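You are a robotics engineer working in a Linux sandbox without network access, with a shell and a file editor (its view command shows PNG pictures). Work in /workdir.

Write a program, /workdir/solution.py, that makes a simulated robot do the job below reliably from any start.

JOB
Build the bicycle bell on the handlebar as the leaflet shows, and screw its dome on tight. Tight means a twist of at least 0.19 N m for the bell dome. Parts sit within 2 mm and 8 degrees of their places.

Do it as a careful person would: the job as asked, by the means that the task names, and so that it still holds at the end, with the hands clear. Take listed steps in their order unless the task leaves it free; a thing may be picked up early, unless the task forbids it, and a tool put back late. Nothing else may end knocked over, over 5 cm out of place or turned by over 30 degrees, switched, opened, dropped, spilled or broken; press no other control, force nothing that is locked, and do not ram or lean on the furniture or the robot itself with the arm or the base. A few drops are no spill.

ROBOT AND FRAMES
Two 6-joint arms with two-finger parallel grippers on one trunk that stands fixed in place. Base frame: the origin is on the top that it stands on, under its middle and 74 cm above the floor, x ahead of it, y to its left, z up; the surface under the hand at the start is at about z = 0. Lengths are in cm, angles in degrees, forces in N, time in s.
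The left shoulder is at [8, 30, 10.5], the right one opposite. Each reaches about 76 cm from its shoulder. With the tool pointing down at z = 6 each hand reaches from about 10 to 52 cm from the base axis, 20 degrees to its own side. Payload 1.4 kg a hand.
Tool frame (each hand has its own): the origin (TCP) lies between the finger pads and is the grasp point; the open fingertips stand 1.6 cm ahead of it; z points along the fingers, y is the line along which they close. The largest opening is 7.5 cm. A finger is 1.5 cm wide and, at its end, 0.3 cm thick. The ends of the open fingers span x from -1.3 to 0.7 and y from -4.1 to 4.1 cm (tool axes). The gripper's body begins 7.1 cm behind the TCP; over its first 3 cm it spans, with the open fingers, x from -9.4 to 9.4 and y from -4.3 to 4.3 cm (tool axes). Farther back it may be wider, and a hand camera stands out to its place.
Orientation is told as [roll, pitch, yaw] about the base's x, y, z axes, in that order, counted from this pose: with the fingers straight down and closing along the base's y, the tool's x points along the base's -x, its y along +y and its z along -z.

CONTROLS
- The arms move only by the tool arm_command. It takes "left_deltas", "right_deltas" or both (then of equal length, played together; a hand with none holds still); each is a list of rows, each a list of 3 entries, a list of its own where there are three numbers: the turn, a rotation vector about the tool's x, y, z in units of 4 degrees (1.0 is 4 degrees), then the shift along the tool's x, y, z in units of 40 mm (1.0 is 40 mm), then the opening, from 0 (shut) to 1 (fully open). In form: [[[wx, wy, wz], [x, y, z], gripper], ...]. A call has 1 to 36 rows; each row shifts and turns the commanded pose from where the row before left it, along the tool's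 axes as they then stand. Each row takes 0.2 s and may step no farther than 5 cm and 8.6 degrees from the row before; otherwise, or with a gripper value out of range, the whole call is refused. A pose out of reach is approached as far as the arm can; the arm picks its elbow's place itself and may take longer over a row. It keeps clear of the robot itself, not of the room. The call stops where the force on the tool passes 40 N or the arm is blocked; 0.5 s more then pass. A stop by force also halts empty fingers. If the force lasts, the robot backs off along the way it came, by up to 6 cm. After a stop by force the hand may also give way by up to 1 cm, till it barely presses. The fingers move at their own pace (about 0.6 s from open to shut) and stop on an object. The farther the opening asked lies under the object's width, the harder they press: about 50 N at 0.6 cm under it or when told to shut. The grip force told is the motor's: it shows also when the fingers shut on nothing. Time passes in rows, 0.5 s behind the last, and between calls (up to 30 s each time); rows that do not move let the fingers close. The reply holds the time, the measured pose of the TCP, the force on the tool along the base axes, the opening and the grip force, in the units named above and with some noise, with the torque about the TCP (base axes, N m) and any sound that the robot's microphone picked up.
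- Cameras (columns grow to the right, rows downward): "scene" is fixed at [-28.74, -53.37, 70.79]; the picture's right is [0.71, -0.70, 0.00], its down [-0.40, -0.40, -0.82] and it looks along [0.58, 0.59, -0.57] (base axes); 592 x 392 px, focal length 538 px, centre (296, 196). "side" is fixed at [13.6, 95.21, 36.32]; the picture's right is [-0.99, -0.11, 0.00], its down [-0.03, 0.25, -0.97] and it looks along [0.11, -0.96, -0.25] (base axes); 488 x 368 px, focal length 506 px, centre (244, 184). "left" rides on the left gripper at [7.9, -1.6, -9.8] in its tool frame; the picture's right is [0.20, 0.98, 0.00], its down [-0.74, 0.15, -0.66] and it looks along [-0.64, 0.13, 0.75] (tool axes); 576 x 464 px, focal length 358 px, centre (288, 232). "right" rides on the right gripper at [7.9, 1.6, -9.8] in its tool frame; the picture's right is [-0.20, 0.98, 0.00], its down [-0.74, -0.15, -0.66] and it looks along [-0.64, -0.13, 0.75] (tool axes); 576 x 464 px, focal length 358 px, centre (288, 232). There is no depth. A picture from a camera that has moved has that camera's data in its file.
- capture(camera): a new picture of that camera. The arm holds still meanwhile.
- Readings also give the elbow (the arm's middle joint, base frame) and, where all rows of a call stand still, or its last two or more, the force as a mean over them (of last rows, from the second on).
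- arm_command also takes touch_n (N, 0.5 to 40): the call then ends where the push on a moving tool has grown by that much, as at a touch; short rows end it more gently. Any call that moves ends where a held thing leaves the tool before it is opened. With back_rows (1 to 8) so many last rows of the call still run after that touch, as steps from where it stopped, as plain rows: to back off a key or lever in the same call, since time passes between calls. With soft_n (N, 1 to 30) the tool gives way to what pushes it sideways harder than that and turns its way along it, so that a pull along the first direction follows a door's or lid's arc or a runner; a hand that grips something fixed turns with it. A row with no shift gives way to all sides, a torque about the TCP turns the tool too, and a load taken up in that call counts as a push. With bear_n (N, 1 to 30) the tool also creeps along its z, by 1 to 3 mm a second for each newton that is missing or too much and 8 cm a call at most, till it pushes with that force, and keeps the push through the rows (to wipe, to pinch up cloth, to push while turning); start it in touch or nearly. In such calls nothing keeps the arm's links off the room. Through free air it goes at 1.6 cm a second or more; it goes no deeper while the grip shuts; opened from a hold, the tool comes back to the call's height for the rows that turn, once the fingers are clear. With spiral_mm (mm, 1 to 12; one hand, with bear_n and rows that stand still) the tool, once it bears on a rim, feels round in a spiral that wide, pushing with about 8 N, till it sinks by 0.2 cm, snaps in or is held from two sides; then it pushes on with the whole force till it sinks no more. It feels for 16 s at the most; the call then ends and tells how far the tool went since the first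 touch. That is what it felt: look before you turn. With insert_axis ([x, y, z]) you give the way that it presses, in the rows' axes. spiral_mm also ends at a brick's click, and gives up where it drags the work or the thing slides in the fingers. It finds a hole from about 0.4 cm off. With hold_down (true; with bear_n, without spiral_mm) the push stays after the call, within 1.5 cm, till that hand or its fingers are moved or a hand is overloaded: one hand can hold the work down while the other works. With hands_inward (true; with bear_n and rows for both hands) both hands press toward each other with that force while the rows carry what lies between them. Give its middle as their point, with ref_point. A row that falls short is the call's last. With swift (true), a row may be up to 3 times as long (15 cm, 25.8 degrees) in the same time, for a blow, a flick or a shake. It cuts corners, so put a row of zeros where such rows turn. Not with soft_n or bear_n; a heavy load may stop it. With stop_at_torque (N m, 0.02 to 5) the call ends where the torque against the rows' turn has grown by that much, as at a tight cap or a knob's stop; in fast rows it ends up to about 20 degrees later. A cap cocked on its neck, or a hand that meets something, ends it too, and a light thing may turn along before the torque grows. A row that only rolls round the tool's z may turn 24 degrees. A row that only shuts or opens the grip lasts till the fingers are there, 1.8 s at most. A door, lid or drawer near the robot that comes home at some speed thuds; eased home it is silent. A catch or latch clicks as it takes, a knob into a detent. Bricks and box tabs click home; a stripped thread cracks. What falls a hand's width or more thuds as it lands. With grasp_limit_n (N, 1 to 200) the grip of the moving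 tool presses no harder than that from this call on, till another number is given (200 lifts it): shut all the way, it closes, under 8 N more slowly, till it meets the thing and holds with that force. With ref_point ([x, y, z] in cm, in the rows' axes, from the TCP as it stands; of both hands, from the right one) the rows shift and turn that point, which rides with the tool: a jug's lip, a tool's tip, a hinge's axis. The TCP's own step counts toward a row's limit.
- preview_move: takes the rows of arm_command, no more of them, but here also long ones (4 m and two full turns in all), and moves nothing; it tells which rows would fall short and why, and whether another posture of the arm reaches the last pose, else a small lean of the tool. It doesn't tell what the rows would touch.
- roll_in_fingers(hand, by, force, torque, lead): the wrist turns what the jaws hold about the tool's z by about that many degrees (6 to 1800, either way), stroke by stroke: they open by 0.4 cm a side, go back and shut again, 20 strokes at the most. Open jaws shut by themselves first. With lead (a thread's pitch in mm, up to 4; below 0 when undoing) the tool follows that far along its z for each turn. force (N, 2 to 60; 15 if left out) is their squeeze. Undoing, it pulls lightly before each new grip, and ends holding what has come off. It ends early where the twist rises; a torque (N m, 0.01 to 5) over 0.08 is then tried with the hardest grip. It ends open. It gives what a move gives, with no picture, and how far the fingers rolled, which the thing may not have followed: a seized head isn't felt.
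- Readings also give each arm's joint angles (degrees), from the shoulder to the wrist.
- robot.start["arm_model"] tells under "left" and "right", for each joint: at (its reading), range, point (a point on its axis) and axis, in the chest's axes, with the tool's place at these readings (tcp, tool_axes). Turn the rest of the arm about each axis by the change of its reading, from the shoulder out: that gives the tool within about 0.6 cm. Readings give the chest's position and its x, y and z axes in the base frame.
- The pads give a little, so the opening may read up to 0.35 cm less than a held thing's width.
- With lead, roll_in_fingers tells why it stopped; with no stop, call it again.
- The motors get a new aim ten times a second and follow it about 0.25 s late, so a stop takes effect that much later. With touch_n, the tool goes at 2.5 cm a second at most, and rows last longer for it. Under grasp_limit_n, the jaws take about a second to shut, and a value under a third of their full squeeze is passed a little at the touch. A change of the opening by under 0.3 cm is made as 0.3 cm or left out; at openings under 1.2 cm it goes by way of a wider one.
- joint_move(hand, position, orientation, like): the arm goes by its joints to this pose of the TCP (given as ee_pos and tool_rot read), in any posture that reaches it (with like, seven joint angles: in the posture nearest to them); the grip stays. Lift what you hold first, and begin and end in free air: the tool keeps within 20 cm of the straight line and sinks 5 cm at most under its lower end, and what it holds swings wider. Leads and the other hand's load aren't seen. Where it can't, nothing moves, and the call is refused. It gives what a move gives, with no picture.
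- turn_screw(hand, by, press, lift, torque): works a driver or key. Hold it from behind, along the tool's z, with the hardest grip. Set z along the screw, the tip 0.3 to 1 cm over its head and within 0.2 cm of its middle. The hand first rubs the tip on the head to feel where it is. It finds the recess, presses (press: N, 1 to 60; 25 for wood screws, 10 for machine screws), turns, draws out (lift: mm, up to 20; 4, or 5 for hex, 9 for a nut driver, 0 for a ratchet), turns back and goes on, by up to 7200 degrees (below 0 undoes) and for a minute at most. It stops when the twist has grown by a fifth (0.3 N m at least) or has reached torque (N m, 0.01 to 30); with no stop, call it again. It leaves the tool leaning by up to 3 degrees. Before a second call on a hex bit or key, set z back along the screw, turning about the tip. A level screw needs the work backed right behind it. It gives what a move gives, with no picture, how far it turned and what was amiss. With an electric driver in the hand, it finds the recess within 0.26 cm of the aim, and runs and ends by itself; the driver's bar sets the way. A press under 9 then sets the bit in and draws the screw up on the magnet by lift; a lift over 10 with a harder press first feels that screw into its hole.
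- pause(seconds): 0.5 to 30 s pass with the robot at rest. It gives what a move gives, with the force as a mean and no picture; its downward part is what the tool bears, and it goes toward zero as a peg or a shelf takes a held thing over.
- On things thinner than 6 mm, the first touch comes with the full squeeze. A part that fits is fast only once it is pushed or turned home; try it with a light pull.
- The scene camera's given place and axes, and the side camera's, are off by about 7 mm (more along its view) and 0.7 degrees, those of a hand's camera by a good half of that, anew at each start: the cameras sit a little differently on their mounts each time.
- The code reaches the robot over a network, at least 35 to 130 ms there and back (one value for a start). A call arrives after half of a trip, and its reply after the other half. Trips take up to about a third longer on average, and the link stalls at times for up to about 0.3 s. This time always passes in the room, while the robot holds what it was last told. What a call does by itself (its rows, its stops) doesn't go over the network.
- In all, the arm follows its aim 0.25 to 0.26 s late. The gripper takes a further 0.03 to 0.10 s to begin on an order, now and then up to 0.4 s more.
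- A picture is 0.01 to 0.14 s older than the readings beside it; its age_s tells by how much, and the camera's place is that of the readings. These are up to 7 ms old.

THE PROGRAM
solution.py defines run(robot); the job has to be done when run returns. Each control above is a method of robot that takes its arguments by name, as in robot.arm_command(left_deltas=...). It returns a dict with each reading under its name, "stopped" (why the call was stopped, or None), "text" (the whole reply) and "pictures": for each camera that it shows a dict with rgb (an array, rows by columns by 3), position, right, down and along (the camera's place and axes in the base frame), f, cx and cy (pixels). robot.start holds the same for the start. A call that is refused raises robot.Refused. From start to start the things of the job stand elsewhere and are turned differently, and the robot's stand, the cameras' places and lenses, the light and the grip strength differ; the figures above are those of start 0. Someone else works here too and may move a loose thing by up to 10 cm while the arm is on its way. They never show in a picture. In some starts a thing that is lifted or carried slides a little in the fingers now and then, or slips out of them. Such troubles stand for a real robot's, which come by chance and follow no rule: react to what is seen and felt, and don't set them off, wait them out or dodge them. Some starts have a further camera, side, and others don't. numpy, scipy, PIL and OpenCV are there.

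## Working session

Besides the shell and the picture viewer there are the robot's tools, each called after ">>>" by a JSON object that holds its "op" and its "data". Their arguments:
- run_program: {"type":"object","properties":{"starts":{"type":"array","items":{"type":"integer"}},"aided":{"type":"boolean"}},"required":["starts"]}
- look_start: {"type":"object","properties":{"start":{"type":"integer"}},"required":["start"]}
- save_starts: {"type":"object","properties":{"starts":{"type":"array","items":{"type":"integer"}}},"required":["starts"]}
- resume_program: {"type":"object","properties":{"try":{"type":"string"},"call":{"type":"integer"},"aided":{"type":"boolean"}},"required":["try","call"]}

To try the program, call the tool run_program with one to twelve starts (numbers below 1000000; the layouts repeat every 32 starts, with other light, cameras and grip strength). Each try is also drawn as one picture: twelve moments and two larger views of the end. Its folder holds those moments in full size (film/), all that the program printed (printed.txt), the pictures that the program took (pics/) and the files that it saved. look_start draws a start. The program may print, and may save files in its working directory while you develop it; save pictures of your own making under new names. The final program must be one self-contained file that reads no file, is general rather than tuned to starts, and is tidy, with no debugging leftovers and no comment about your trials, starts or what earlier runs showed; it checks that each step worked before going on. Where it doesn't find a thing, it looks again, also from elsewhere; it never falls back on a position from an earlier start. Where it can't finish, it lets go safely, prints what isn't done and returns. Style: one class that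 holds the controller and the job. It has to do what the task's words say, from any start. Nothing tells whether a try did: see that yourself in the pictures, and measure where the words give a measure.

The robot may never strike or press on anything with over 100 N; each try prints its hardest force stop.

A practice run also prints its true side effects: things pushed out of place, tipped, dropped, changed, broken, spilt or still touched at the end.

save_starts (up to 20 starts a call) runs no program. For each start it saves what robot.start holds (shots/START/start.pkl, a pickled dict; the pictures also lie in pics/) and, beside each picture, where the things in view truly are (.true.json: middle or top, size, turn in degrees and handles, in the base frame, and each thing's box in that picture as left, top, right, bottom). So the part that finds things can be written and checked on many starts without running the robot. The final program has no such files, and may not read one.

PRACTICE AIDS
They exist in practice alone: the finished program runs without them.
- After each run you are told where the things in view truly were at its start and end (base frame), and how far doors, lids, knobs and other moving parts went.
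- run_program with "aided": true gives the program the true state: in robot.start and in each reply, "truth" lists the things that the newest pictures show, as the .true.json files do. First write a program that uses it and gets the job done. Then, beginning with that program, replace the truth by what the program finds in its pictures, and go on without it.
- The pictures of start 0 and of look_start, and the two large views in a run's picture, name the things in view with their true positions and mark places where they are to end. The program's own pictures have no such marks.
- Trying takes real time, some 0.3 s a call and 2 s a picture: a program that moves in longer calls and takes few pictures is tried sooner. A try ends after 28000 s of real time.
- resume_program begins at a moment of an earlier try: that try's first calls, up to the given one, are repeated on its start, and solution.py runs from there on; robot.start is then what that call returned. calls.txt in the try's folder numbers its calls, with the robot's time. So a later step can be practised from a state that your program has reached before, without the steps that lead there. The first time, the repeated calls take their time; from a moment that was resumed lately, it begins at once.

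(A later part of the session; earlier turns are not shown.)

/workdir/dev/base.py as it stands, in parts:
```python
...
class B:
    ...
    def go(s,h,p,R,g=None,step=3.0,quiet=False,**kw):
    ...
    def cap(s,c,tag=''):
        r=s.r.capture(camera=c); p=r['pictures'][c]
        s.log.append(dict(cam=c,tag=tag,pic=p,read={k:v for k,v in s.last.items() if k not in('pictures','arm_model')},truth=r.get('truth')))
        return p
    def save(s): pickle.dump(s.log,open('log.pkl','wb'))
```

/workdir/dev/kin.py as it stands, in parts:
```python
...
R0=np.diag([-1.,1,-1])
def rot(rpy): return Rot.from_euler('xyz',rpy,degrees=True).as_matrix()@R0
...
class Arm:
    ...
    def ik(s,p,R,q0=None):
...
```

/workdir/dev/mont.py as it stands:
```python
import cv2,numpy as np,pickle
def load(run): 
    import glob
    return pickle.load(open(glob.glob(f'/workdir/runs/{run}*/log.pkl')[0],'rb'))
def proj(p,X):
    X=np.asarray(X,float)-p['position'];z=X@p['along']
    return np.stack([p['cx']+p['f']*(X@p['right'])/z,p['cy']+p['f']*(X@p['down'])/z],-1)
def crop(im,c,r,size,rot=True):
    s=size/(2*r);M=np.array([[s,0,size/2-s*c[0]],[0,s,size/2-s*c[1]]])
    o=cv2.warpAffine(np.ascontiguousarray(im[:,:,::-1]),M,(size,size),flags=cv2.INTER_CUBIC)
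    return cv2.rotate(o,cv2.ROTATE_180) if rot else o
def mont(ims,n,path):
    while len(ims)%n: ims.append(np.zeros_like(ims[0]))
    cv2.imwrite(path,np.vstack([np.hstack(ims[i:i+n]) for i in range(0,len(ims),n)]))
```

View /workdir/v/a.png

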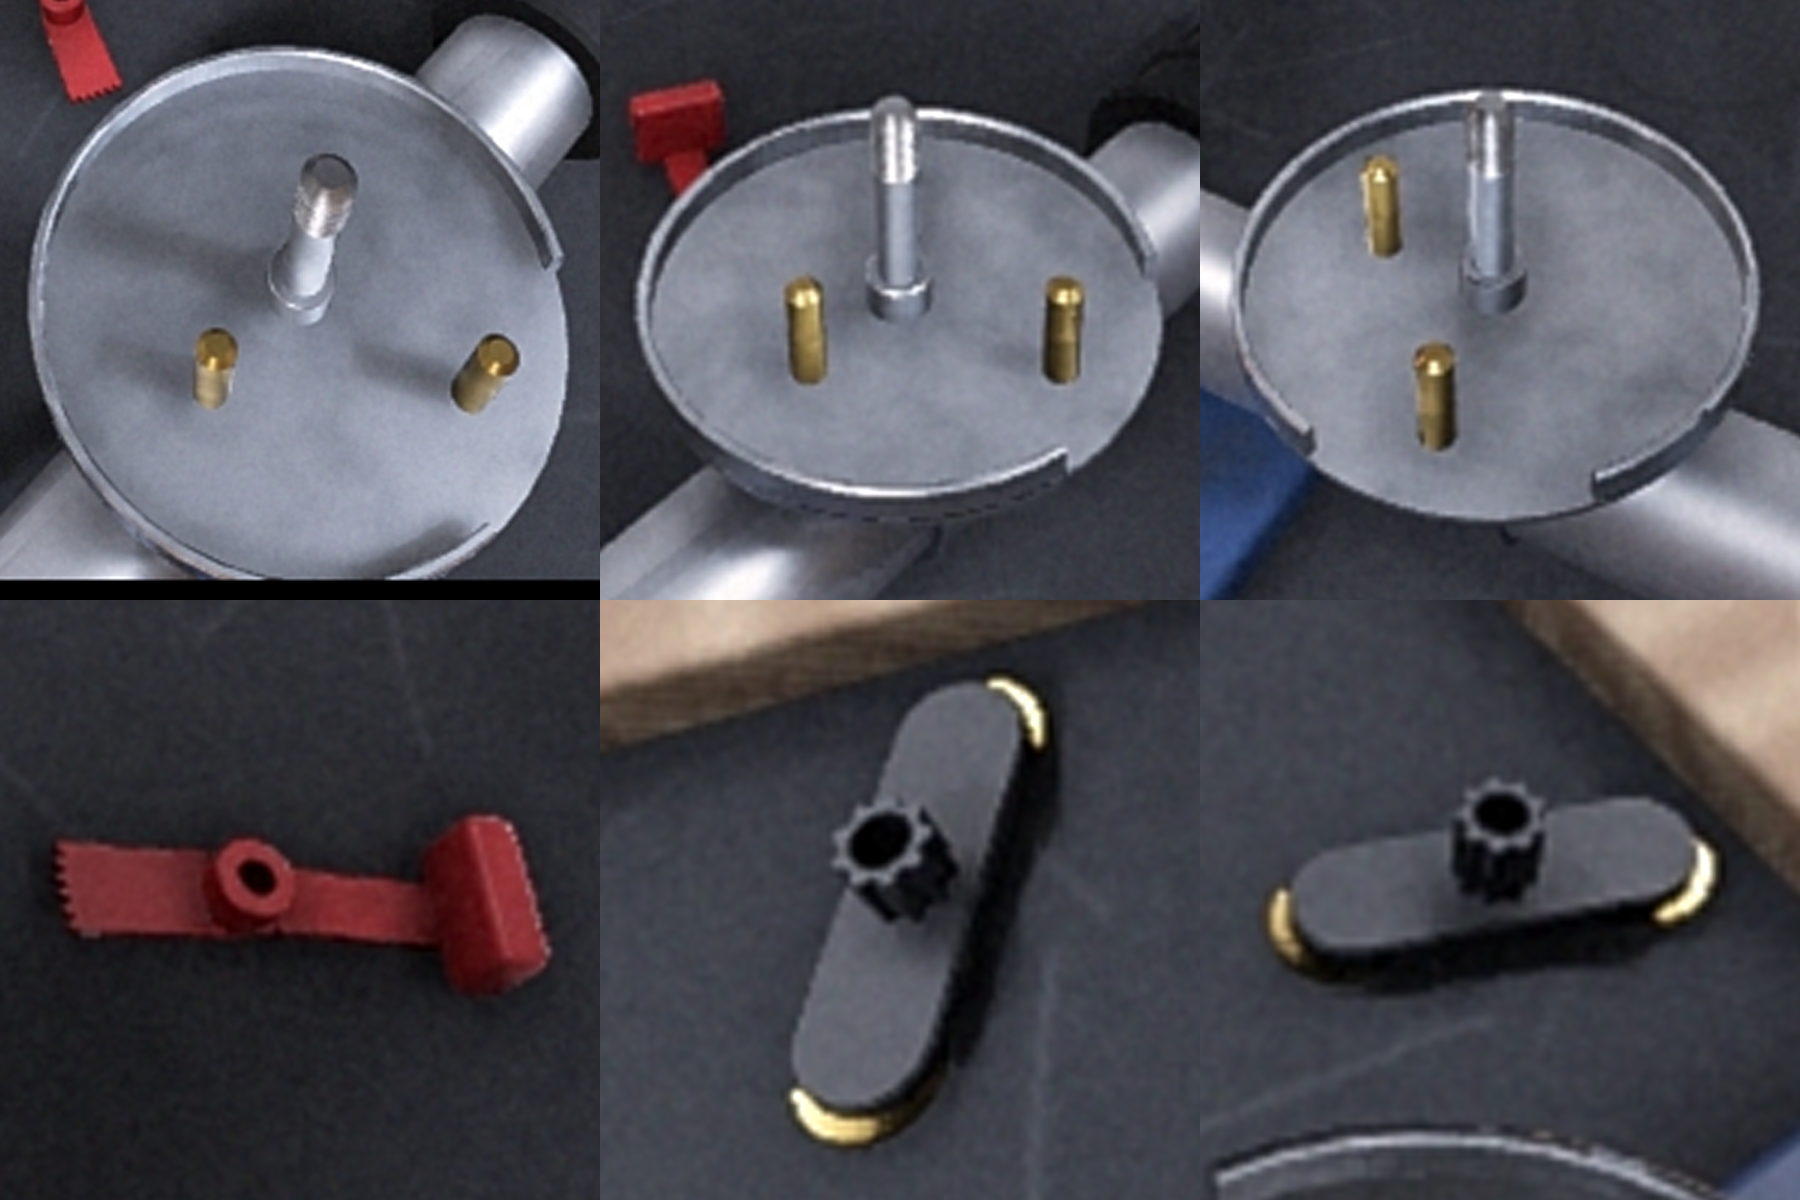

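```bash
cd /workdir; cat > solution.py <<'E'
import sys;sys.path.insert(0,'/workdir/dev')
from base import *
def orbit(b,h,c,name,zs=3.2,safe=9):
    A=b.arm[h]; c=np.array(c)
    a=np.degrees(np.arctan2(c[1]-A.pt[0][1],c[0]-A.pt[0][0]))
    for k,dy in enumerate([-105,-70,-35,0,35,70,105]):
        Rz=rot([0,0,a+dy])@R0
        off,tilt=[((3.5,0,zs),0),((1.0,0,zs+0.5),-22)][k%2]
        p=np.r_[c[:2],0]+Rz@np.array(off);R=Rz@rot([0,tilt,0])
        q,m=A.ik(p,R)
        if m<1: print('skip',dy,m);continue
        b.go(h,np.r_[p[:2],safe],R,quiet=True)
        b.go(h,p,R);b.cap(h,name)
        b.go(h,np.r_[p[:2],safe],R,quiet=True)
    b.go(h,np.r_[c[:2],safe+3],rot([0,0,a]),quiet=True)
def run(robot):
    b=B(robot)
    T={t['name']:t for t in robot.start['truth']}
    b.go('left',[30,28,14],rot([0,0,0]))
    orbit(b,'left',T['gear']['centre'],'gear',5.0)
    orbit(b,'left',T['bridge']['centre'],'bridge',5.0)
    b.go('left',[25,32,14],rot([0,0,0]))
    b.go('right',[36,-15,14],rot([0,0,0]))
    orbit(b,'right',T['thumb lever']['centre'],'lever',6.5,10)
    b.go('right',[23,-20,13],rot([0,0,0]))
    orbit(b,'right',T['bell dome']['centre'],'dome',8,10)
    b.save()
E
```

```text
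(no output)
```

>>> {"op": "run_program", "data": {"starts": [0], "aided": true}}

```text
start 0: the program ran to its end; ended at 134 s after 120 calls; force stops 0; side effects: none; picture: runs/006_start0/film.png
truly, at the start (base frame, cm): thumb lever middle [39.3, -10.0, 0.7], turned 24.0 degrees; gear middle [24.2, 14.8, 2.0], turned -93.0 degrees; bridge middle [18.1, 7.6, 2.2], turned -93.0 degrees; striker middle [23.6, 0.9, 0.7], turned -114.0 degrees; bell dome middle [22.8, -19.9, 1.3], turned 95.0 degrees; bell leaflet middle [50.1, 27.8, 13.3], turned -89.0 degrees; bell parts board middle [21.0, 10.9, 1.1], turned -93.0 degrees
truly, at the end (base frame, cm): thumb lever middle [39.3, -10.0, 0.7], turned 24.0 degrees; gear middle [24.2, 14.7, 2.0], turned -93.0 degrees; bridge middle [18.1, 7.6, 2.2], turned -93.0 degrees; striker middle [23.6, 0.9, 0.7], turned -114.0 degrees; bell dome middle [22.8, -19.9, 1.3], turned 95.0 degrees; bell leaflet middle [50.1, 27.8, 13.3], turned -89.0 degrees; bell parts board middle [21.0, 10.9, 1.1], turned -93.0 degrees
0.4, 0.8] 7.49 48.4 []
go [18.58  6.72  5.5 ] [  0.  -22.  -61.6] -> [18.62, 6.58, 5.66] [-0.2, -22.5, -61.5] None [-1.3, 0.1, 1.4] 7.49 52.2 []
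go [21.23  6.03  5.  ] [  0.    0.  -26.6] -> [21.4, 5.94, 5.17] [0.0, 0.0, -26.5] None [0.8, -0.6, 0.8] 7.49 56.1 []
go [19.09  7.75  5.5 ] [  0.  -22.    8.4] -> [19.08, 7.67, 5.8] [-0.3, -22.0, 8.6] None [1.6, -0.3, 1.1] 7.49 60.0 []
go [20.64 10.    5.  ] [ 0.   0.  43.4] -> [20.59, 10.0, 5.19] [-0.1, -0.2, 43.2] None [-1.0, 1.3, -0.6] 7.49 63.8 []
go [25. 32. 14.] [0. 0. 0.] -> [25.04, 32.02, 14.09] [0.6, -0.2, -0.4] None [-0.7, -0.1, -0.7] 7.49 71.0 []
go [ 36. -15.  14.] [0. 0. 0.] -> [35.8, -14.86, 13.79] [0.4, 0.0, 0.2] None [-1.6, -1.1, -0.7] 7.49 72.8 []
go [ 40.26 -13.36   6.5 ] [  0.   0. -74.] -> [40.28, -13.43, 6.55] [0.0, -0.2, -74.1] None [1.2, 0.0, -0.5] 7.49 76.7 []
go [ 40.08 -10.63   7.  ] [  0. -22. -39.] -> [40.22, -10.58, 7.31] [0.6, -22.2, -39.2] None [0.0, -1.4, 0.1] 7.49 80.5 []
go [ 42.79 -10.24   6.5 ] [ 0.  0. -4.] -> [42.94, -10.32, 6.61] [0.1, 0.4, -4.2] None [2.4, 1.4, 0.5] 7.49 84.2 []
go [40.16 -9.49  7.  ] [  0. -22.  31.] -> [40.27, -9.41, 7.06] [-0.1, -22.3, 30.9] None [1.0, 0.2, 0.8] 7.49 87.8 []
go [40.72 -6.8   6.5 ] [ 0.  0. 66.] -> [40.8, -6.78, 6.76] [0.3, 0.6, 65.9] None [0.5, 0.5, 0.2] 7.49 91.4 []
go [39.11 -9.02  7.  ] [  0. -22. 101.] -> [39.18, -9.03, 7.24] [-0.5, -22.4, 101.5] None [1.7, 1.8, 0.4] 7.49 95.3 []
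go [36.78 -7.57  6.5 ] [  0.   0. 136.] -> [36.57, -7.76, 6.66] [0.5, 0.2, 136.2] None [0.5, -0.2, 0.7] 7.49 99.0 []
go [ 23. -20.  13.] [0. 0. 0.] -> [23.06, -19.81, 13.03] [0.2, -0.1, -0.3] None [1.4, 2.0, 0.3] 7.49 105.4 []
go [ 23.77 -23.26   8.  ] [  0.   0. -74.] -> [23.73, -23.28, 7.96] [0.3, -0.2, -74.1] None [1.5, 0.0, 0.3] 7.49 109.0 []
go [ 23.58 -20.53   8.5 ] [ -0. -22. -39.] -> [23.61, -20.47, 8.59] [0.1, -22.1, -38.8] None [0.7, 0.4, 0.5] 7.49 112.4 []
go [ 26.29 -20.14   8.  ] [ 0.  0. -4.] -> [26.24, -20.09, 8.28] [-0.1, 0.1, -3.9] None [0.1, -0.5, 1.1] 7.49 115.9 []
go [ 23.66 -19.38   8.5 ] [  0. -22.  31.] -> [23.74, -19.41, 8.71] [0.0, -22.3, 31.0] None [1.3, 0.7, 1.0] 7.49 119.3 []
go [ 24.22 -16.7    8.  ] [ 0.  0. 66.] -> [24.2, -16.65, 8.18] [0.2, 0.2, 66.1] None [-0.4, 0.0, 0.8] 7.49 122.8 []
go [ 22.61 -18.92   8.5 ] [ -0. -22. 101.] -> [22.38, -18.96, 8.47] [0.3, -21.9, 100.9] None [0.6, -0.2, 0.4] 7.49 126.2 []
go [ 20.28 -17.47   8.  ] [  0.   0. 136.] -> [20.19, -17.51, 8.0] [0.3, 0.0, 136.2] None [0.4, 1.1, 0.7] 7.49 129.6 []
```

```bash
cd /workdir; python3 - <<'E'
import sys;sys.path.insert(0,'dev')
from mont import *
L=load('006');ims=[]
C=dict(gear=[24.2,14.8,2],bridge=[18.1,7.6,2.2],lever=[39.3,-10,.7],dome=[22.8,-19.9,1.3])
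for i,l in enumerate(L):
    p=l['pic'];c=proj(p,C[l['tag']]);d=np.linalg.norm(p['position']-C[l['tag']])
    o=crop(p['rgb'],c,{'gear':2.2,'bridge':3,'lever':4,'dome':4.5}[l['tag']]*p['f']/d,270);cv2.putText(o,str(i),(5,20),0,.7,(0,255,255),2);cv2.drawMarker(o,(135,135),(0,255,0));ims.append(o)
mont(ims,7,'v/a.png')
E
```

```text
(no output)
```

View /workdir/v/a.png

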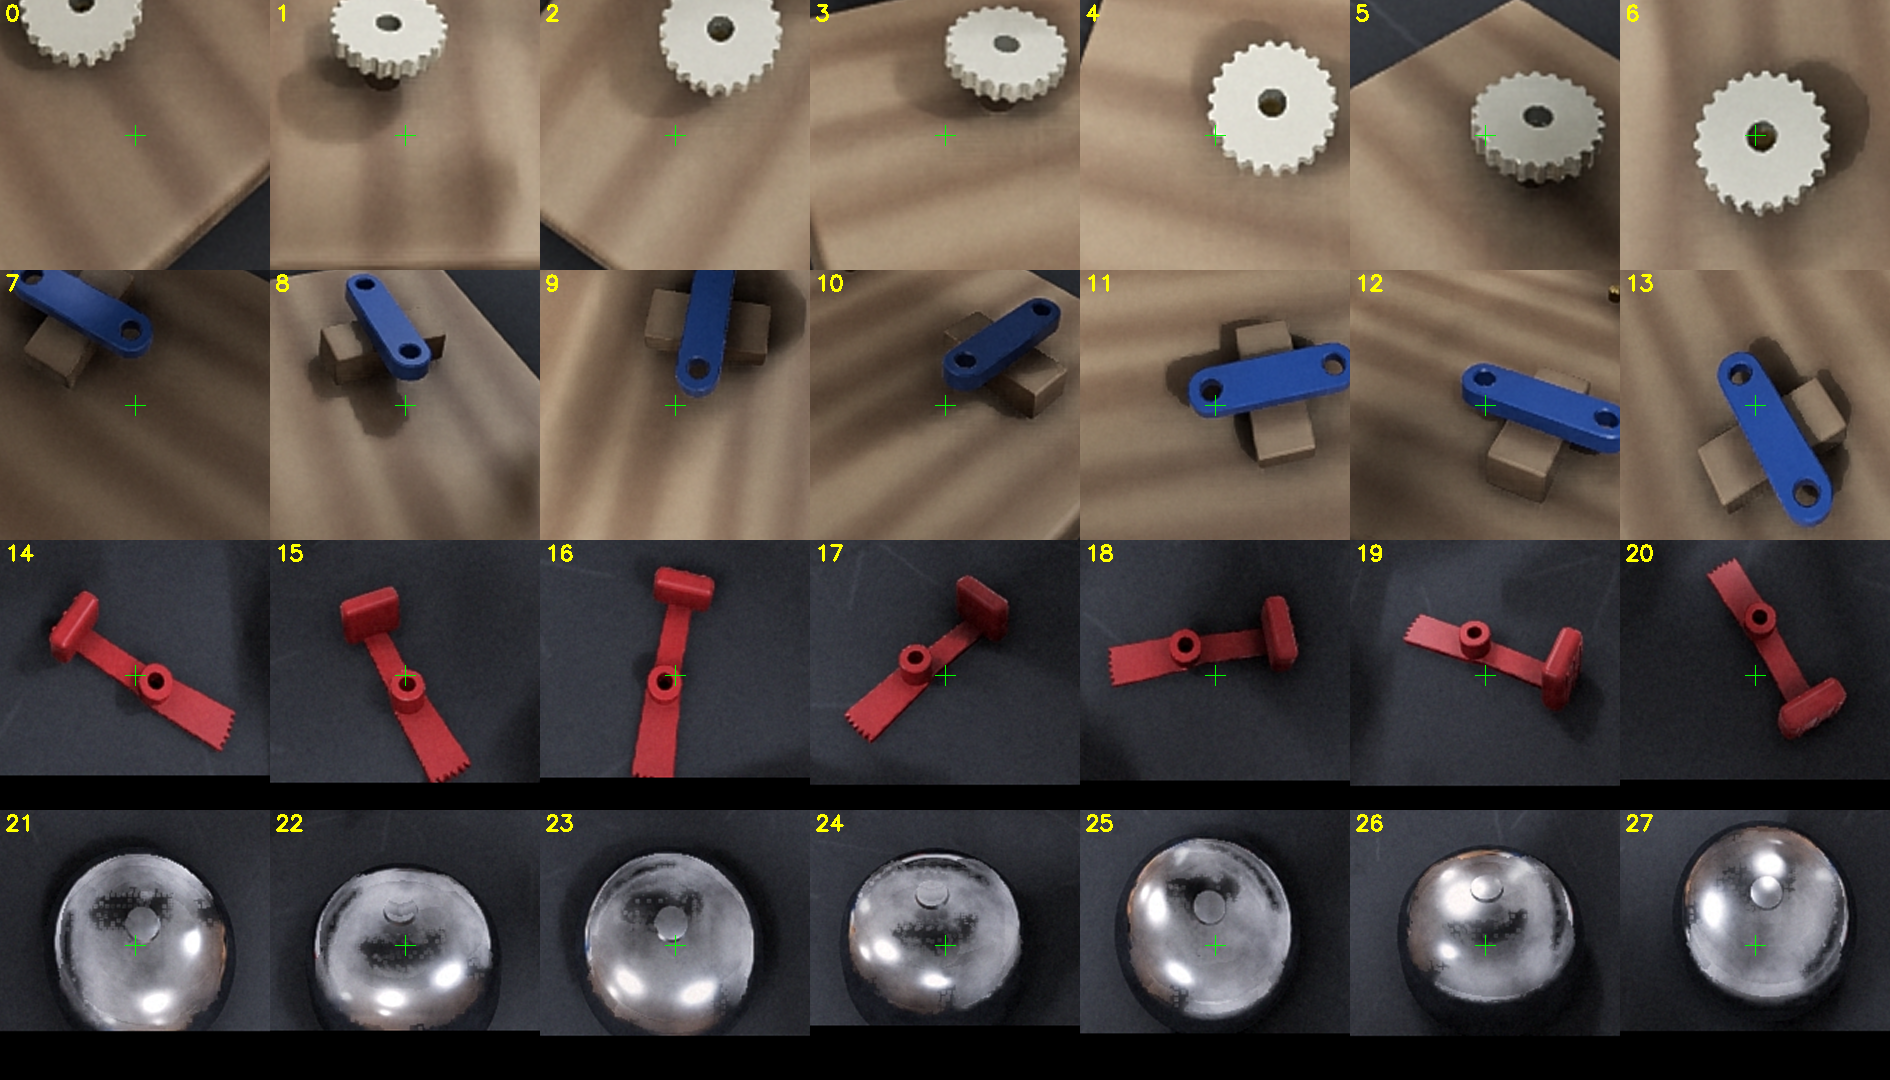

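```bash
cd /workdir; cat > dev/sfm.py <<'E'
import sys;sys.path.insert(0,'/workdir/dev')
from mont import *
from kin import *
import scipy.sparse as sp
from scipy.optimize import least_squares
def camR(p):
    U,_,V=np.linalg.svd(np.array([p['right'],p['down'],p['along']]).T);return U@V
def fmask(h):
    m=np.full((464,576),255,np.uint8)
    pl=[np.array([(183,195),(205,205),(220,400),(275,400),(290,440),(420,430),(370,170),(392,165),(576,320),(576,464),(0,464),(0,430),(50,330)])]
    cv2.fillPoly(m,pl,0)
    return m if h=='right' else m[:,::-1].copy()
def feats(l):
    g=cv2.cvtColor(l['pic']['rgb'],cv2.COLOR_RGB2GRAY).astype(np.float32)
    g=np.log(cv2.GaussianBlur(g,(0,0),0.8)+15);g=g-cv2.GaussianBlur(g,(0,0),25)
    g=np.clip(128+127*np.tanh(g*3),0,255).astype(np.uint8)
    s=cv2.SIFT_create(2500,contrastThreshold=0.02,edgeThreshold=12,enable_precise_upscale=True)
    k,d=s.detectAndCompute(g,fmask(l['cam']))
    d=np.sqrt(d/d.sum(1,keepdims=True))
    return np.array([a.pt for a in k])+0.5,d
if __name__=='__main__':
    L=load('005')[:21]+load('006')
    F=[feats(l) for l in L];print([len(f[0]) for f in F])
    M={}
    for i in range(len(L)):
        for j in range(i):
            D=F[i][1]@F[j][1].T;a=D.argmax(1);s=np.sort(D,1)[:,-2:];dd=np.sqrt(np.maximum(2-2*s,0))
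            ok=(dd[:,1]<0.8*dd[:,0])&(D.argmax(0)[a]==np.arange(len(a)))
            ii=np.where(ok)[0];jj=a[ok]
            if len(ii)<8: continue
            def ray(l,u):
                p=l['pic'];r=np.c_[(u-[p['cx'],p['cy']])/p['f'],np.ones(len(u))]@camR(p).T;return r/np.linalg.norm(r,axis=1)[:,None]
            r1=ray(L[i],F[i][0][ii]);r2=ray(L[j],F[j][0][jj]);b=L[j]['pic']['position']-L[i]['pic']['position']
            n=np.cross(r1,r2);nn=np.linalg.norm(n,axis=1)+1e-9
            t1=(np.cross(b,r2)*n).sum(1)/nn**2;gap=np.abs(n@b)/nn
            X=L[i]['pic']['position']+r1*t1[:,None]
            ok=(gap<2.5)&(t1>5)&(t1<60)&(X[:,2]>-4)&(X[:,2]<12)
            ii=ii[ok];jj=jj[ok]
            if len(ii)<10: continue
            K=np.array([[358.3,0,288],[0,358.3,232],[0,0,1]])
            E,m=cv2.findEssentialMat(F[i][0][ii],F[j][0][jj],K,cv2.USAC_ACCURATE,0.999,1.0)
            if m is None or m.sum()<10: continue
            m=m.ravel()>0;M[i,j]=(ii[m],jj[m])
    for i in range(len(L)): print(i,L[i]['tag'][:6],sum(len(v[0]) for k,v in M.items() if i in k),end='; ')
    pickle.dump(([f[0] for f in F],M),open('/workdir/dev/matches.pkl','wb'))
E
time python3 dev/sfm.py
```

```text
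[1546, 1531, 1568, 1526, 1517, 1513, 1375, 1608, 1430, 1325, 1656, 1544, 1528, 1471, 1514, 1448, 1450, 1576, 1425, 1482, 1516, 874, 1071, 897, 785, 687, 850, 990, 1257, 1111, 1034, 1065, 1029, 1350, 1038, 1550, 1560, 1397, 1623, 1458, 1555, 1708, 1561, 1532, 1274, 1593, 1390, 1362, 1516]
0 base - 64; 1 base - 91; 2 base - 112; 3 base - 58; 4 base - 42; 5 base 0 243; 6 base 0 96; 7 base 0 143; 8 base 4 241; 9 base 4 122; 10 base 4 182; 11 base 8 236; 12 base 8 185; 13 base 8 245; 14 base 1 218; 15 base 1 222; 16 base 1 160; 17 base 1 173; 18 base 1 159; 19 base 1 86; 20 step 274; 21 gear 37; 22 gear 0; 23 gear 45; 24 gear 95; 25 gear 57; 26 gear 90; 27 gear 0; 28 bridge 0; 29 bridge 13; 30 bridge 0; 31 bridge 50; 32 bridge 11; 33 bridge 44; 34 bridge 0; 35 lever 0; 36 lever 26; 37 lever 0; 38 lever 14; 39 lever 53; 40 lever 11; 41 lever 26; 42 dome 0; 43 dome 0; 44 dome 10; 45 dome 0; 46 dome 10; 47 dome 0; 48 dome 0; 
real	0m15.623s
user	0m26.785s
sys	0m0.936s
```

```bash
cd /workdir; python3 - <<'E'
import sys;sys.path.insert(0,'dev')
from mont import *
ims=[]
for i in range(32):
    s=pickle.load(open(f'shots/{i}/start.pkl','rb'));p=s['pictures']['side' if i in(13,) else 'scene']
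    xs=np.linspace(48,16,230);ys=np.linspace(16,-16,230)
    X=np.stack(list(np.meshgrid(xs,ys,indexing='ij'))+[np.full((230,230),6.7)],-1)
    u=proj(p,X).astype(np.float32)-.5
    o=cv2.remap(np.ascontiguousarray(p['rgb'][:,:,::-1]),u[...,0],u[...,1],cv2.INTER_CUBIC)
    for cy,col in((30,(0,255,0)),(-30,(0,128,255))):
        for r in (35,40,45):
            cv2.circle(o,(int((16-cy)*229/32),int((48-6)*229/32)),int(r*229/32),col,1)
    cv2.putText(o,str(i),(5,20),0,.7,(0,255,255),2);ims.append(o)
mont(ims,8,'v/a.png')
E
```

```text
(no output)
```

View /workdir/v/a.png

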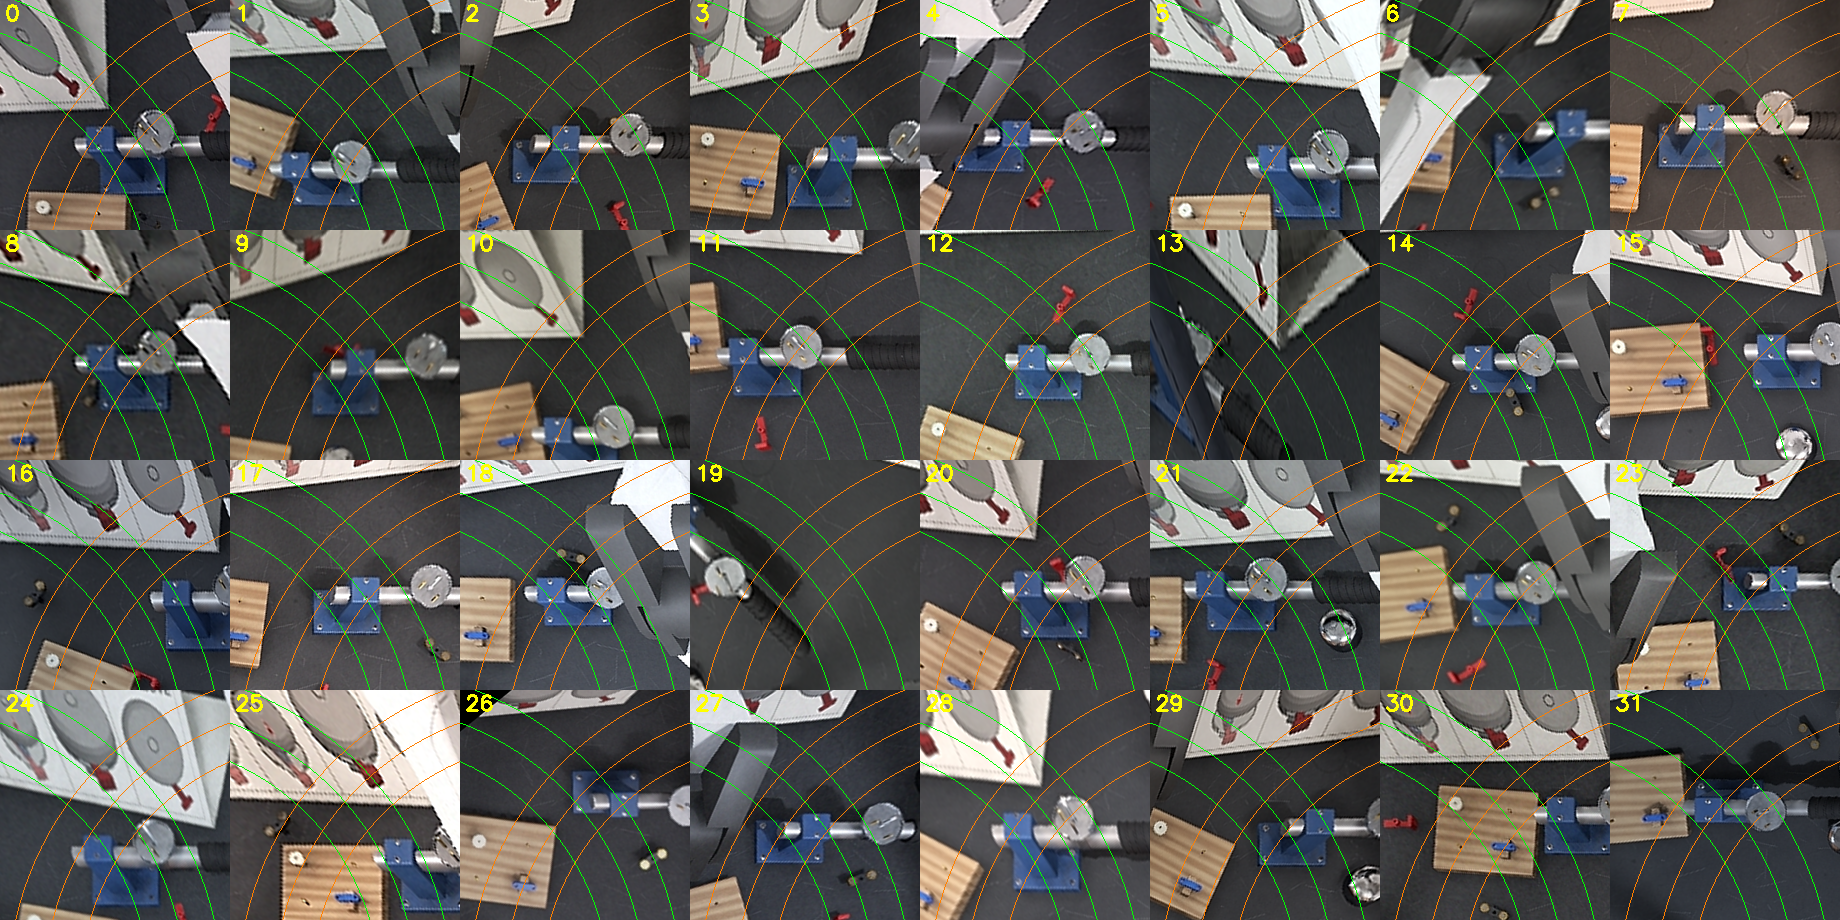

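```bash
cd /workdir
cat > dev/geo.py <<'E'
import numpy as np, cv2
from types import SimpleNamespace as NS
from scipy.spatial.transform import Rotation
from scipy.ndimage import map_coordinates

def unit(v):
    v = np.asarray(v, float)
    return v / np.maximum(np.linalg.norm(v, axis=-1, keepdims=True), 1e-12)
def pose(turn=(0,0,0), shift=(0,0,0)):
    T = np.eye(4); T[:3,:3] = Rotation.from_rotvec(turn, degrees=True).as_matrix(); T[:3,3] = shift
    return T
def twist(T): return np.r_[Rotation.from_matrix(T[:3,:3]).as_rotvec(degrees=True), T[:3,3]]
inv = np.linalg.inv
def carry(T, P): return np.asarray(P, float) @ T[:3,:3].T + T[:3,3]
def arc(r, a0=0, a1=360, n=24, at=(0,0)):
    a = np.radians(np.linspace(a0, a1, n, endpoint=a1-a0 < 360))
    return np.c_[np.cos(a), np.sin(a)] * r + at
def level(outline, z): return np.c_[outline, np.full(len(outline), z)]
def loft(rings, paint, T=None, hollow=False, step=0.06):
    V = np.array(rings, float)
    if T is not None: V = carry(T, V)
    W = np.roll(V, -1, 1)
    side = unit(np.cross(W[1:]-V[:-1], V[1:]-W[:-1]))
    caps = unit(np.cross(V[[0,-1]], W[[0,-1]]).sum(1)) * [[-1],[1]]
    n = V.shape[1]
    if hollow: side = -side
    layers = np.concatenate([np.tile(caps[0],(1,n,1)), side, np.tile(caps[1],(1,n,1))])
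    flat = lambda *a: np.concatenate([x.reshape(-1,3) for x in a])
    A, B = flat(V, V[:-1]), flat(W, V[1:])
    N1, N2 = flat(layers[:-1], np.roll(side,1,1)), flat(layers[1:], side)
    count = np.ceil(np.linalg.norm(B-A, axis=1)/step).astype(int)
    if FREEZE is not None: count = FREEZE(count)
    k = np.repeat(np.arange(len(A)), count)
    s = (np.arange(len(k)) - np.repeat(np.cumsum(count)-count, count) + .5) / count[k]
    normals = flat(side, caps)
    return NS(V=V.reshape(-1,3), normals=normals, offsets=(normals*flat(V[:-1], V[[0,-1],0])).sum(1),
              P=A[k]+(B-A)[k]*s[:,None], along=unit(B-A)[k], N1=N1[k], N2=N2[k], paint=paint, hollow=hollow)
FREEZE=None
def prism(outline, z0, z1, paint, **kw): return loft([level(outline,z0), level(outline,z1)], paint, **kw)
def lathe(profile, paint, at=(0,0), n=24, **kw): return loft([level(arc(r,n=n,at=at), z) for r,z in profile], paint, **kw)
def rect(x0,x1,y0,y1): return np.array([(x0,y0),(x1,y0),(x1,y1),(x0,y1)],float)
def stadium(half,r): return np.r_[arc(r,-90,90,9,(half,0)), arc(r,90,270,9,(-half,0))]
def model(solids):
    m = NS(solids=[s for s in solids if not s.hollow])
    for key in ('P','along','N1','N2'): setattr(m,key,np.concatenate([getattr(s,key) for s in solids]))
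    m.paint = np.concatenate([[s.paint]*len(s.P) for s in solids])
    m.hole = np.concatenate([[s.hollow]*len(s.P) for s in solids])
    m.part = np.concatenate([[i]*len(s.P) for i,s in enumerate(solids)])
    m.crease = (m.N1*m.N2).sum(1) < .7
    return m
def hidden(solids, eye, P, slack=.012):
    out = np.zeros(len(P), bool)
    for s in solids:
        a = s.normals@eye - s.offsets + slack
        b = P@s.normals.T - s.offsets + slack
        with np.errstate(divide='ignore', invalid='ignore'): t = a/(a-b)
        enter = np.where((a>0)&(b<=0), t, 0).max(1); leave = np.where((a<=0)&(b>0), t, 1).min(1)
        out |= (enter < leave) & ~((a>0)&(b>0)).any(1)
    return out
def pixels(pic, P): return P[...,:2]/P[...,2:]*pic.f + pic.centre
def edges(m, pic, T, screens=()):
    """visible edge samples; T: model->camera"""
    eye = inv(T)[:3,3]; ray = eye - m.P
    f1, f2 = (m.N1*ray).sum(1) > 0, (m.N2*ray).sum(1) > 0
    k = np.flatnonzero(np.where(m.hole, m.crease & (f1|f2), (f1 != f2) | (m.crease & f1 & f2)))
    k = k[~hidden(m.solids, eye, m.P[k])]
    for other, S in screens:
        k = k[~hidden(other.solids, inv(S)[:3,3], carry(inv(S)@T, m.P[k]), -.05)]
    P = carry(T, m.P[k]); u = pixels(pic, P)
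    d = pixels(pic, P + .01*m.along[k]@T[:3,:3].T) - u
    n = unit(d[:, ::-1]*[1,-1])
    out = pixels(pic, P + .01*(m.N1[k]+m.N2[k])@T[:3,:3].T) - u
    n *= np.sign((n*out).sum(1)+1e-12)[:,None]
    ok = (P[:,2]>1) & (u>3).all(1) & (u < np.array(pic.rgb.shape[1::-1])-4).all(1)
    return NS(k=k[ok], u=u[ok], n=n[ok], outline=(f1!=f2)[k][ok], weight=np.minimum(np.linalg.norm(d,axis=1)*6,1)[ok])
def picture(p):
    U,_,V=np.linalg.svd(np.array([p['right'],p['down'],p['along']]).T);T=np.eye(4);T[:3,:3]=U@V;T[:3,3]=p['position']
    return NS(rgb=p['rgb'],f=p['f'],centre=np.array([p['cx'],p['cy']])-.5,T=T)
def sample(img,u): return cv2.remap(img,u[...,0].astype(np.float32),u[...,1].astype(np.float32),cv2.INTER_LINEAR,borderMode=cv2.BORDER_REPLICATE)
def overlay(pic,pts,size=450,margin=1.25,rot=True,centre=None,r=None):
    u=np.concatenate([p for p,_ in pts]);c=(u.min(0)+u.max(0))/2 if centre is None else np.array(centre);r=r or (u.max(0)-u.min(0)).max()/2*margin
    s=size/(2*r)*(-1 if rot else 1);M=np.array([[s,0,size/2-s*c[0]],[0,s,size/2-s*c[1]]])
    o=cv2.warpAffine(np.ascontiguousarray(pic.rgb[:,:,::-1]),M,(size,size),flags=cv2.INTER_CUBIC)
    for p,col in pts:
        for x in (p-c)*s+size/2: cv2.circle(o,(int(x[0]*8),int(x[1]*8)),6,col,-1,cv2.LINE_AA,3)
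    return o
E
cat > dev/shape.py <<'E'
"""offline joint fit of shape parameters and view poses"""
import sys;sys.path.insert(0,'/workdir/dev')
import geo
from geo import *
from mont import load,mont
import pickle
def search(pic,e,reach):
    if not hasattr(pic,'F'): pic.F=cv2.GaussianBlur(np.sqrt(pic.rgb.astype(np.float32)+4),(0,0),.6)
    t=np.arange(-reach-.5,reach+.51,.25)
    tang=e.n[:,::-1]*[1,-1]
    pr=sum(sample(pic.F,e.u[:,None]+t[None,:,None]*e.n[:,None]+a*tang[:,None]) for a in(-.7,0,.7))/3
    g=np.linalg.norm(pr[:,4:]-pr[:,:-4],axis=2);t=t[2:-2]
    pk=np.zeros(g.shape,bool);pk[:,1:-1]=(g[:,1:-1]>=g[:,2:])&(g[:,1:-1]>g[:,:-2])
    sc=np.where(pk,np.minimum(g,2.5)*np.exp(-.5*(t/(reach*.6))**2),0)
    j=np.clip(sc.argmax(1),2,len(t)-3);i=np.arange(len(j))
    a,b,c=g[i,j-2],g[i,j],g[i,j+2]
    d=t[j]+.5*np.clip(.5*(a-c)/np.minimum(a-2*b+c,-1e-6),-.5,.5)
    return d,np.clip(b/1.0,0,1)**2*(sc.max(1)>.15)
def fit(build,par,free,views,reaches,prior=None,select=None):
    for reach in reaches:
        counts=[];geo.FREEZE=lambda c:(counts.append(c),c)[1]
        m=build(par);dP=[]
        for k in free:
            it=iter(counts);geo.FREEZE=lambda c:next(it)
            dP.append((build({**par,k:par[k]+1e-3}).P-m.P)/1e-3)
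        geo.FREEZE=None
        n=len(free)+6*len(views);H=np.eye(n)*1e-2;g=np.zeros(n);H[:len(free),:len(free)]+=np.eye(len(free))*10;tot=[]
        for vi,v in enumerate(views):
            e=edges(m,v.pic,v.T,getattr(v,'screens',()));d,w=search(v.pic,e,reach)
            w=w/(1+(d/(reach*.3))**2)*e.weight
            if select: w=w*select(m,e)
            P=carry(v.T,m.P[e.k]);G=np.c_[e.n,-(e.n*P[:,:2]).sum(1)/P[:,2]]*v.pic.f/P[:,2:]@v.T[:3,:3]
            J=np.c_[np.array([(G*x[e.k]).sum(1) for x in dP]).reshape(len(free),len(P)).T,np.radians(np.cross(m.P[e.k],G)),G]
            ix=np.r_[:len(free),len(free)+6*vi:len(free)+6*vi+6]
            H[np.ix_(ix,ix)]+=J.T@(J*w[:,None]);g[ix]+=J.T@(w*d);v.rms=np.sqrt((w*d*d).sum()/w.sum());v.e=e;v.d=d;v.w=w;tot.append(v.rms)
            H[ix[-6:-3],ix[-6:-3]]+=reach**2*.3
        x=np.linalg.solve(H,g)
        for i,k in enumerate(free): par[k]+=x[i]
        for vi,v in enumerate(views): y=x[len(free)+6*vi:][:6];v.T=v.T@pose(y[:3],y[3:])
    print('rms',np.round(tot,2));print({k:round(float(par[k]),3) for k in free})
    return build(par)
def show(m,views,n,path='/workdir/v/a.png',size=450):
    mont([overlay(v.pic,[(edges(m,v.pic,v.T,getattr(v,'screens',())).u[::1],(0,255,0))],size) for v in views],n,path)
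def coarse(m,v,span=40):
    """slide the edge set over the picture"""
    e=edges(m,v.pic,v.T);F=cv2.GaussianBlur(np.sqrt(v.pic.rgb.astype(np.float32)+4),(0,0),1.5)
    gx,gy=cv2.Sobel(F,-1,1,0)/8,cv2.Sobel(F,-1,0,1)/8;best=(-1,);c=e.u.mean(0);k=slice(None,None,max(1,len(e.u)//300))
    sh=np.mgrid[-span:span+1:2,-span:span+1:2].reshape(2,-1).T
    for s in(.88,.91,.94,.97,1,1.03,1.06,1.1):
        u=((e.u[k]-c)*s+c)[None]+sh[:,None]
        sc=np.minimum(np.linalg.norm(sample(gx,u)*e.n[k][None,:,:1]+sample(gy,u)*e.n[k][None,:,1:],axis=2),.7).mean(1)
        if sc.max()>best[0]: best=(sc.max(),s,sh[sc.argmax()])
    _,s,sh=best;C=carry(v.T,m.P[e.k]).mean(0);z=C[2]/s;C2=np.r_[(pixels(v.pic,C)+sh-v.pic.centre)/v.pic.f*z,z]
    v.T=pose(shift=C2-C)@v.T
E
cat > dev/m_base.py <<'E'
from shape import *
def build(p):
    R=p['R'];S=[lathe([(R,-p['t']),(R,0)],'steel',n=64)]
    a=np.linspace(p['a0'],p['a1'],57)
    rim=[]
    for i in range(56):
        s=prism(np.r_[arc(R,a[i],a[i+1],2),arc(R-p['w'],a[i],a[i+1],2)[::-1]],-p['t']/2,p['h'],'rim')
        tang=np.array([-np.sin(np.radians(a[i:i+2].mean())),np.cos(np.radians(a[i:i+2].mean())),0])
        keep=((np.abs(s.along@tang)>.9)&(s.P[:,2]>0))
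        if i==0: keep|=((s.P@tang)<-.1)&(s.P[:,2]>0)
        if i==55: keep|=((s.P@tang)>.1)&(s.P[:,2]>0)
        KEEP.setdefault((i,len(keep)),keep);keep=KEEP[i,len(keep)]
        for key in('P','along','N1','N2'): setattr(s,key,getattr(s,key)[keep])
        S.append(s)
    for k in 'lg': S.append(lathe([(p['pr'],0),(p['pr'],p['ph']-p['pc']),(p['pr']-p['pd'],p['ph'])],'brass',(p[k+'x'],p[k+'y'])))
    S.append(lathe([(p['cr'],0),(p['cr'],p['ch'])],'steel'))
    S.append(lathe([(p['r'],p['ch']),(p['r'],p['H']-p['c']),(p['r']-p['c'],p['H'])],'steel'))
    m=model(S)
    return m
KEEP={}
par=dict(R=2.7,t=.15,a0=-105,a1=185,w=.12,h=.3,pr=.18,ph=1.1,pc=.07,pd=.07,lx=-1.65,ly=-.85,gx=-.3,gy=1.3,cr=.33,ch=.3,r=.22,H=2.4,c=.07)
def select(m,e):
    P=m.P[e.k];a=np.degrees(np.arctan2(P[:,1],P[:,0]));a=np.where(a<-130,a+360,a)
    return np.where((m.part[e.k]==0)&(P[:,2]>-.01)&(a>par['a0'])&(a<par['a1']),0,1)*np.where(m.part[e.k]>56,3,1)
if __name__=='__main__':
    L=load('005');views=[]
    m=build(par)
    for l in L[:20]:
        pic=picture(l['pic']);v=NS(pic=pic,T=inv(pic.T)@pose(shift=[30.3,-5.5,6.7]));coarse(m,v);views.append(v)
    fit(build,par,[],views,[5,5,4],select=select)
    fit(build,par,['lx','ly','gx','gy','ph','H'],views,[8,8,6,6,5,4,4,3],select=select)
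    m=fit(build,par,[k for k in par if k!='R'],views,[4,3,3,2,2,2,2],select=select)
    show(m,[views[i] for i in(0,3,4,7,10,11,15,19)],4)
    pickle.dump((par,[v.T for v in views]),open('/workdir/dev/base.pkl','wb'))
    for v in views: print(np.round(twist(v.pic.T@v.T),2))
E
cd dev; time python3 m_base.py
```

```text
rms [0.8  0.94 0.99 0.88 0.89 0.78 0.87 0.92 0.78 1.02 0.91 0.83 1.02 0.8
 0.85 0.94 0.94 0.82 0.89 0.92]
{}
rms [0.56 0.67 0.56 0.59 0.56 0.6  0.67 0.71 0.59 0.57 0.65 0.63 0.57 0.58
 0.55 0.57 0.67 0.58 0.63 0.66]
{'lx': -1.609, 'ly': -0.83, 'gx': -0.243, 'gy': 1.33, 'ph': 1.059, 'H': 2.603}
rms [0.4  0.4  0.39 0.45 0.44 0.42 0.44 0.41 0.39 0.44 0.39 0.38 0.44 0.4
 0.41 0.43 0.47 0.42 0.45 0.41]
{'t': 0.039, 'a0': -104.892, 'a1': 184.286, 'w': 0.111, 'h': 0.341, 'pr': 0.145, 'ph': 1.057, 'pc': 0.05, 'pd': 0.005, 'lx': -1.617, 'ly': -0.793, 'gx': -0.212, 'gy': 1.326, 'cr': 0.338, 'ch': 0.388, 'r': 0.223, 'H': 2.672, 'c': 0.127}
[ 1.07 -1.49  2.96 30.23 -5.64  8.09]
[ 1.25 -1.   -1.96 30.34 -5.91  8.01]
[ 1.05 -0.79 -5.48 30.29 -5.73  8.04]
[ 1.19 -0.86  4.71 30.49 -5.97  7.91]
[ 1.45 -0.98 -9.16 30.13 -5.51  8.19]
[ 1.02 -0.59 -2.36 30.39 -5.85  8.03]
[ 1.64 -0.21 -4.27 30.58 -5.88  7.87]
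[ 1.16 -1.02 -0.58 30.28 -5.66  8.13]
[ 1.98 -0.65 -4.95 30.5  -5.75  8.01]
[ 1.94 -1.09 -4.05 30.58 -5.67  7.88]
[ 2.22 -0.7  -5.18 30.41 -5.71  8.2 ]
[ 1.95  0.3  -2.2  30.4  -5.58  8.06]
[ 2.49 -1.04  3.63 30.44 -5.37  7.86]
[ 2.01 -0.42  1.22 30.61 -5.76  8.26]
[ 2.5   0.53  1.71 30.4  -5.43  8.06]
[ 1.77  0.31 -0.08 30.27 -5.24  7.94]
[ 0.98  1.99  2.86 30.62 -5.53  8.09]
[ 1.9   0.35 -5.89 30.36 -5.27  8.16]
[ 1.45 -0.06  6.13 30.2  -5.27  8.  ]
[ 1.77  0.95  1.35 30.47 -5.53  8.05]
real	0m13.213s
user	0m13.090s
sys	0m0.865s
```

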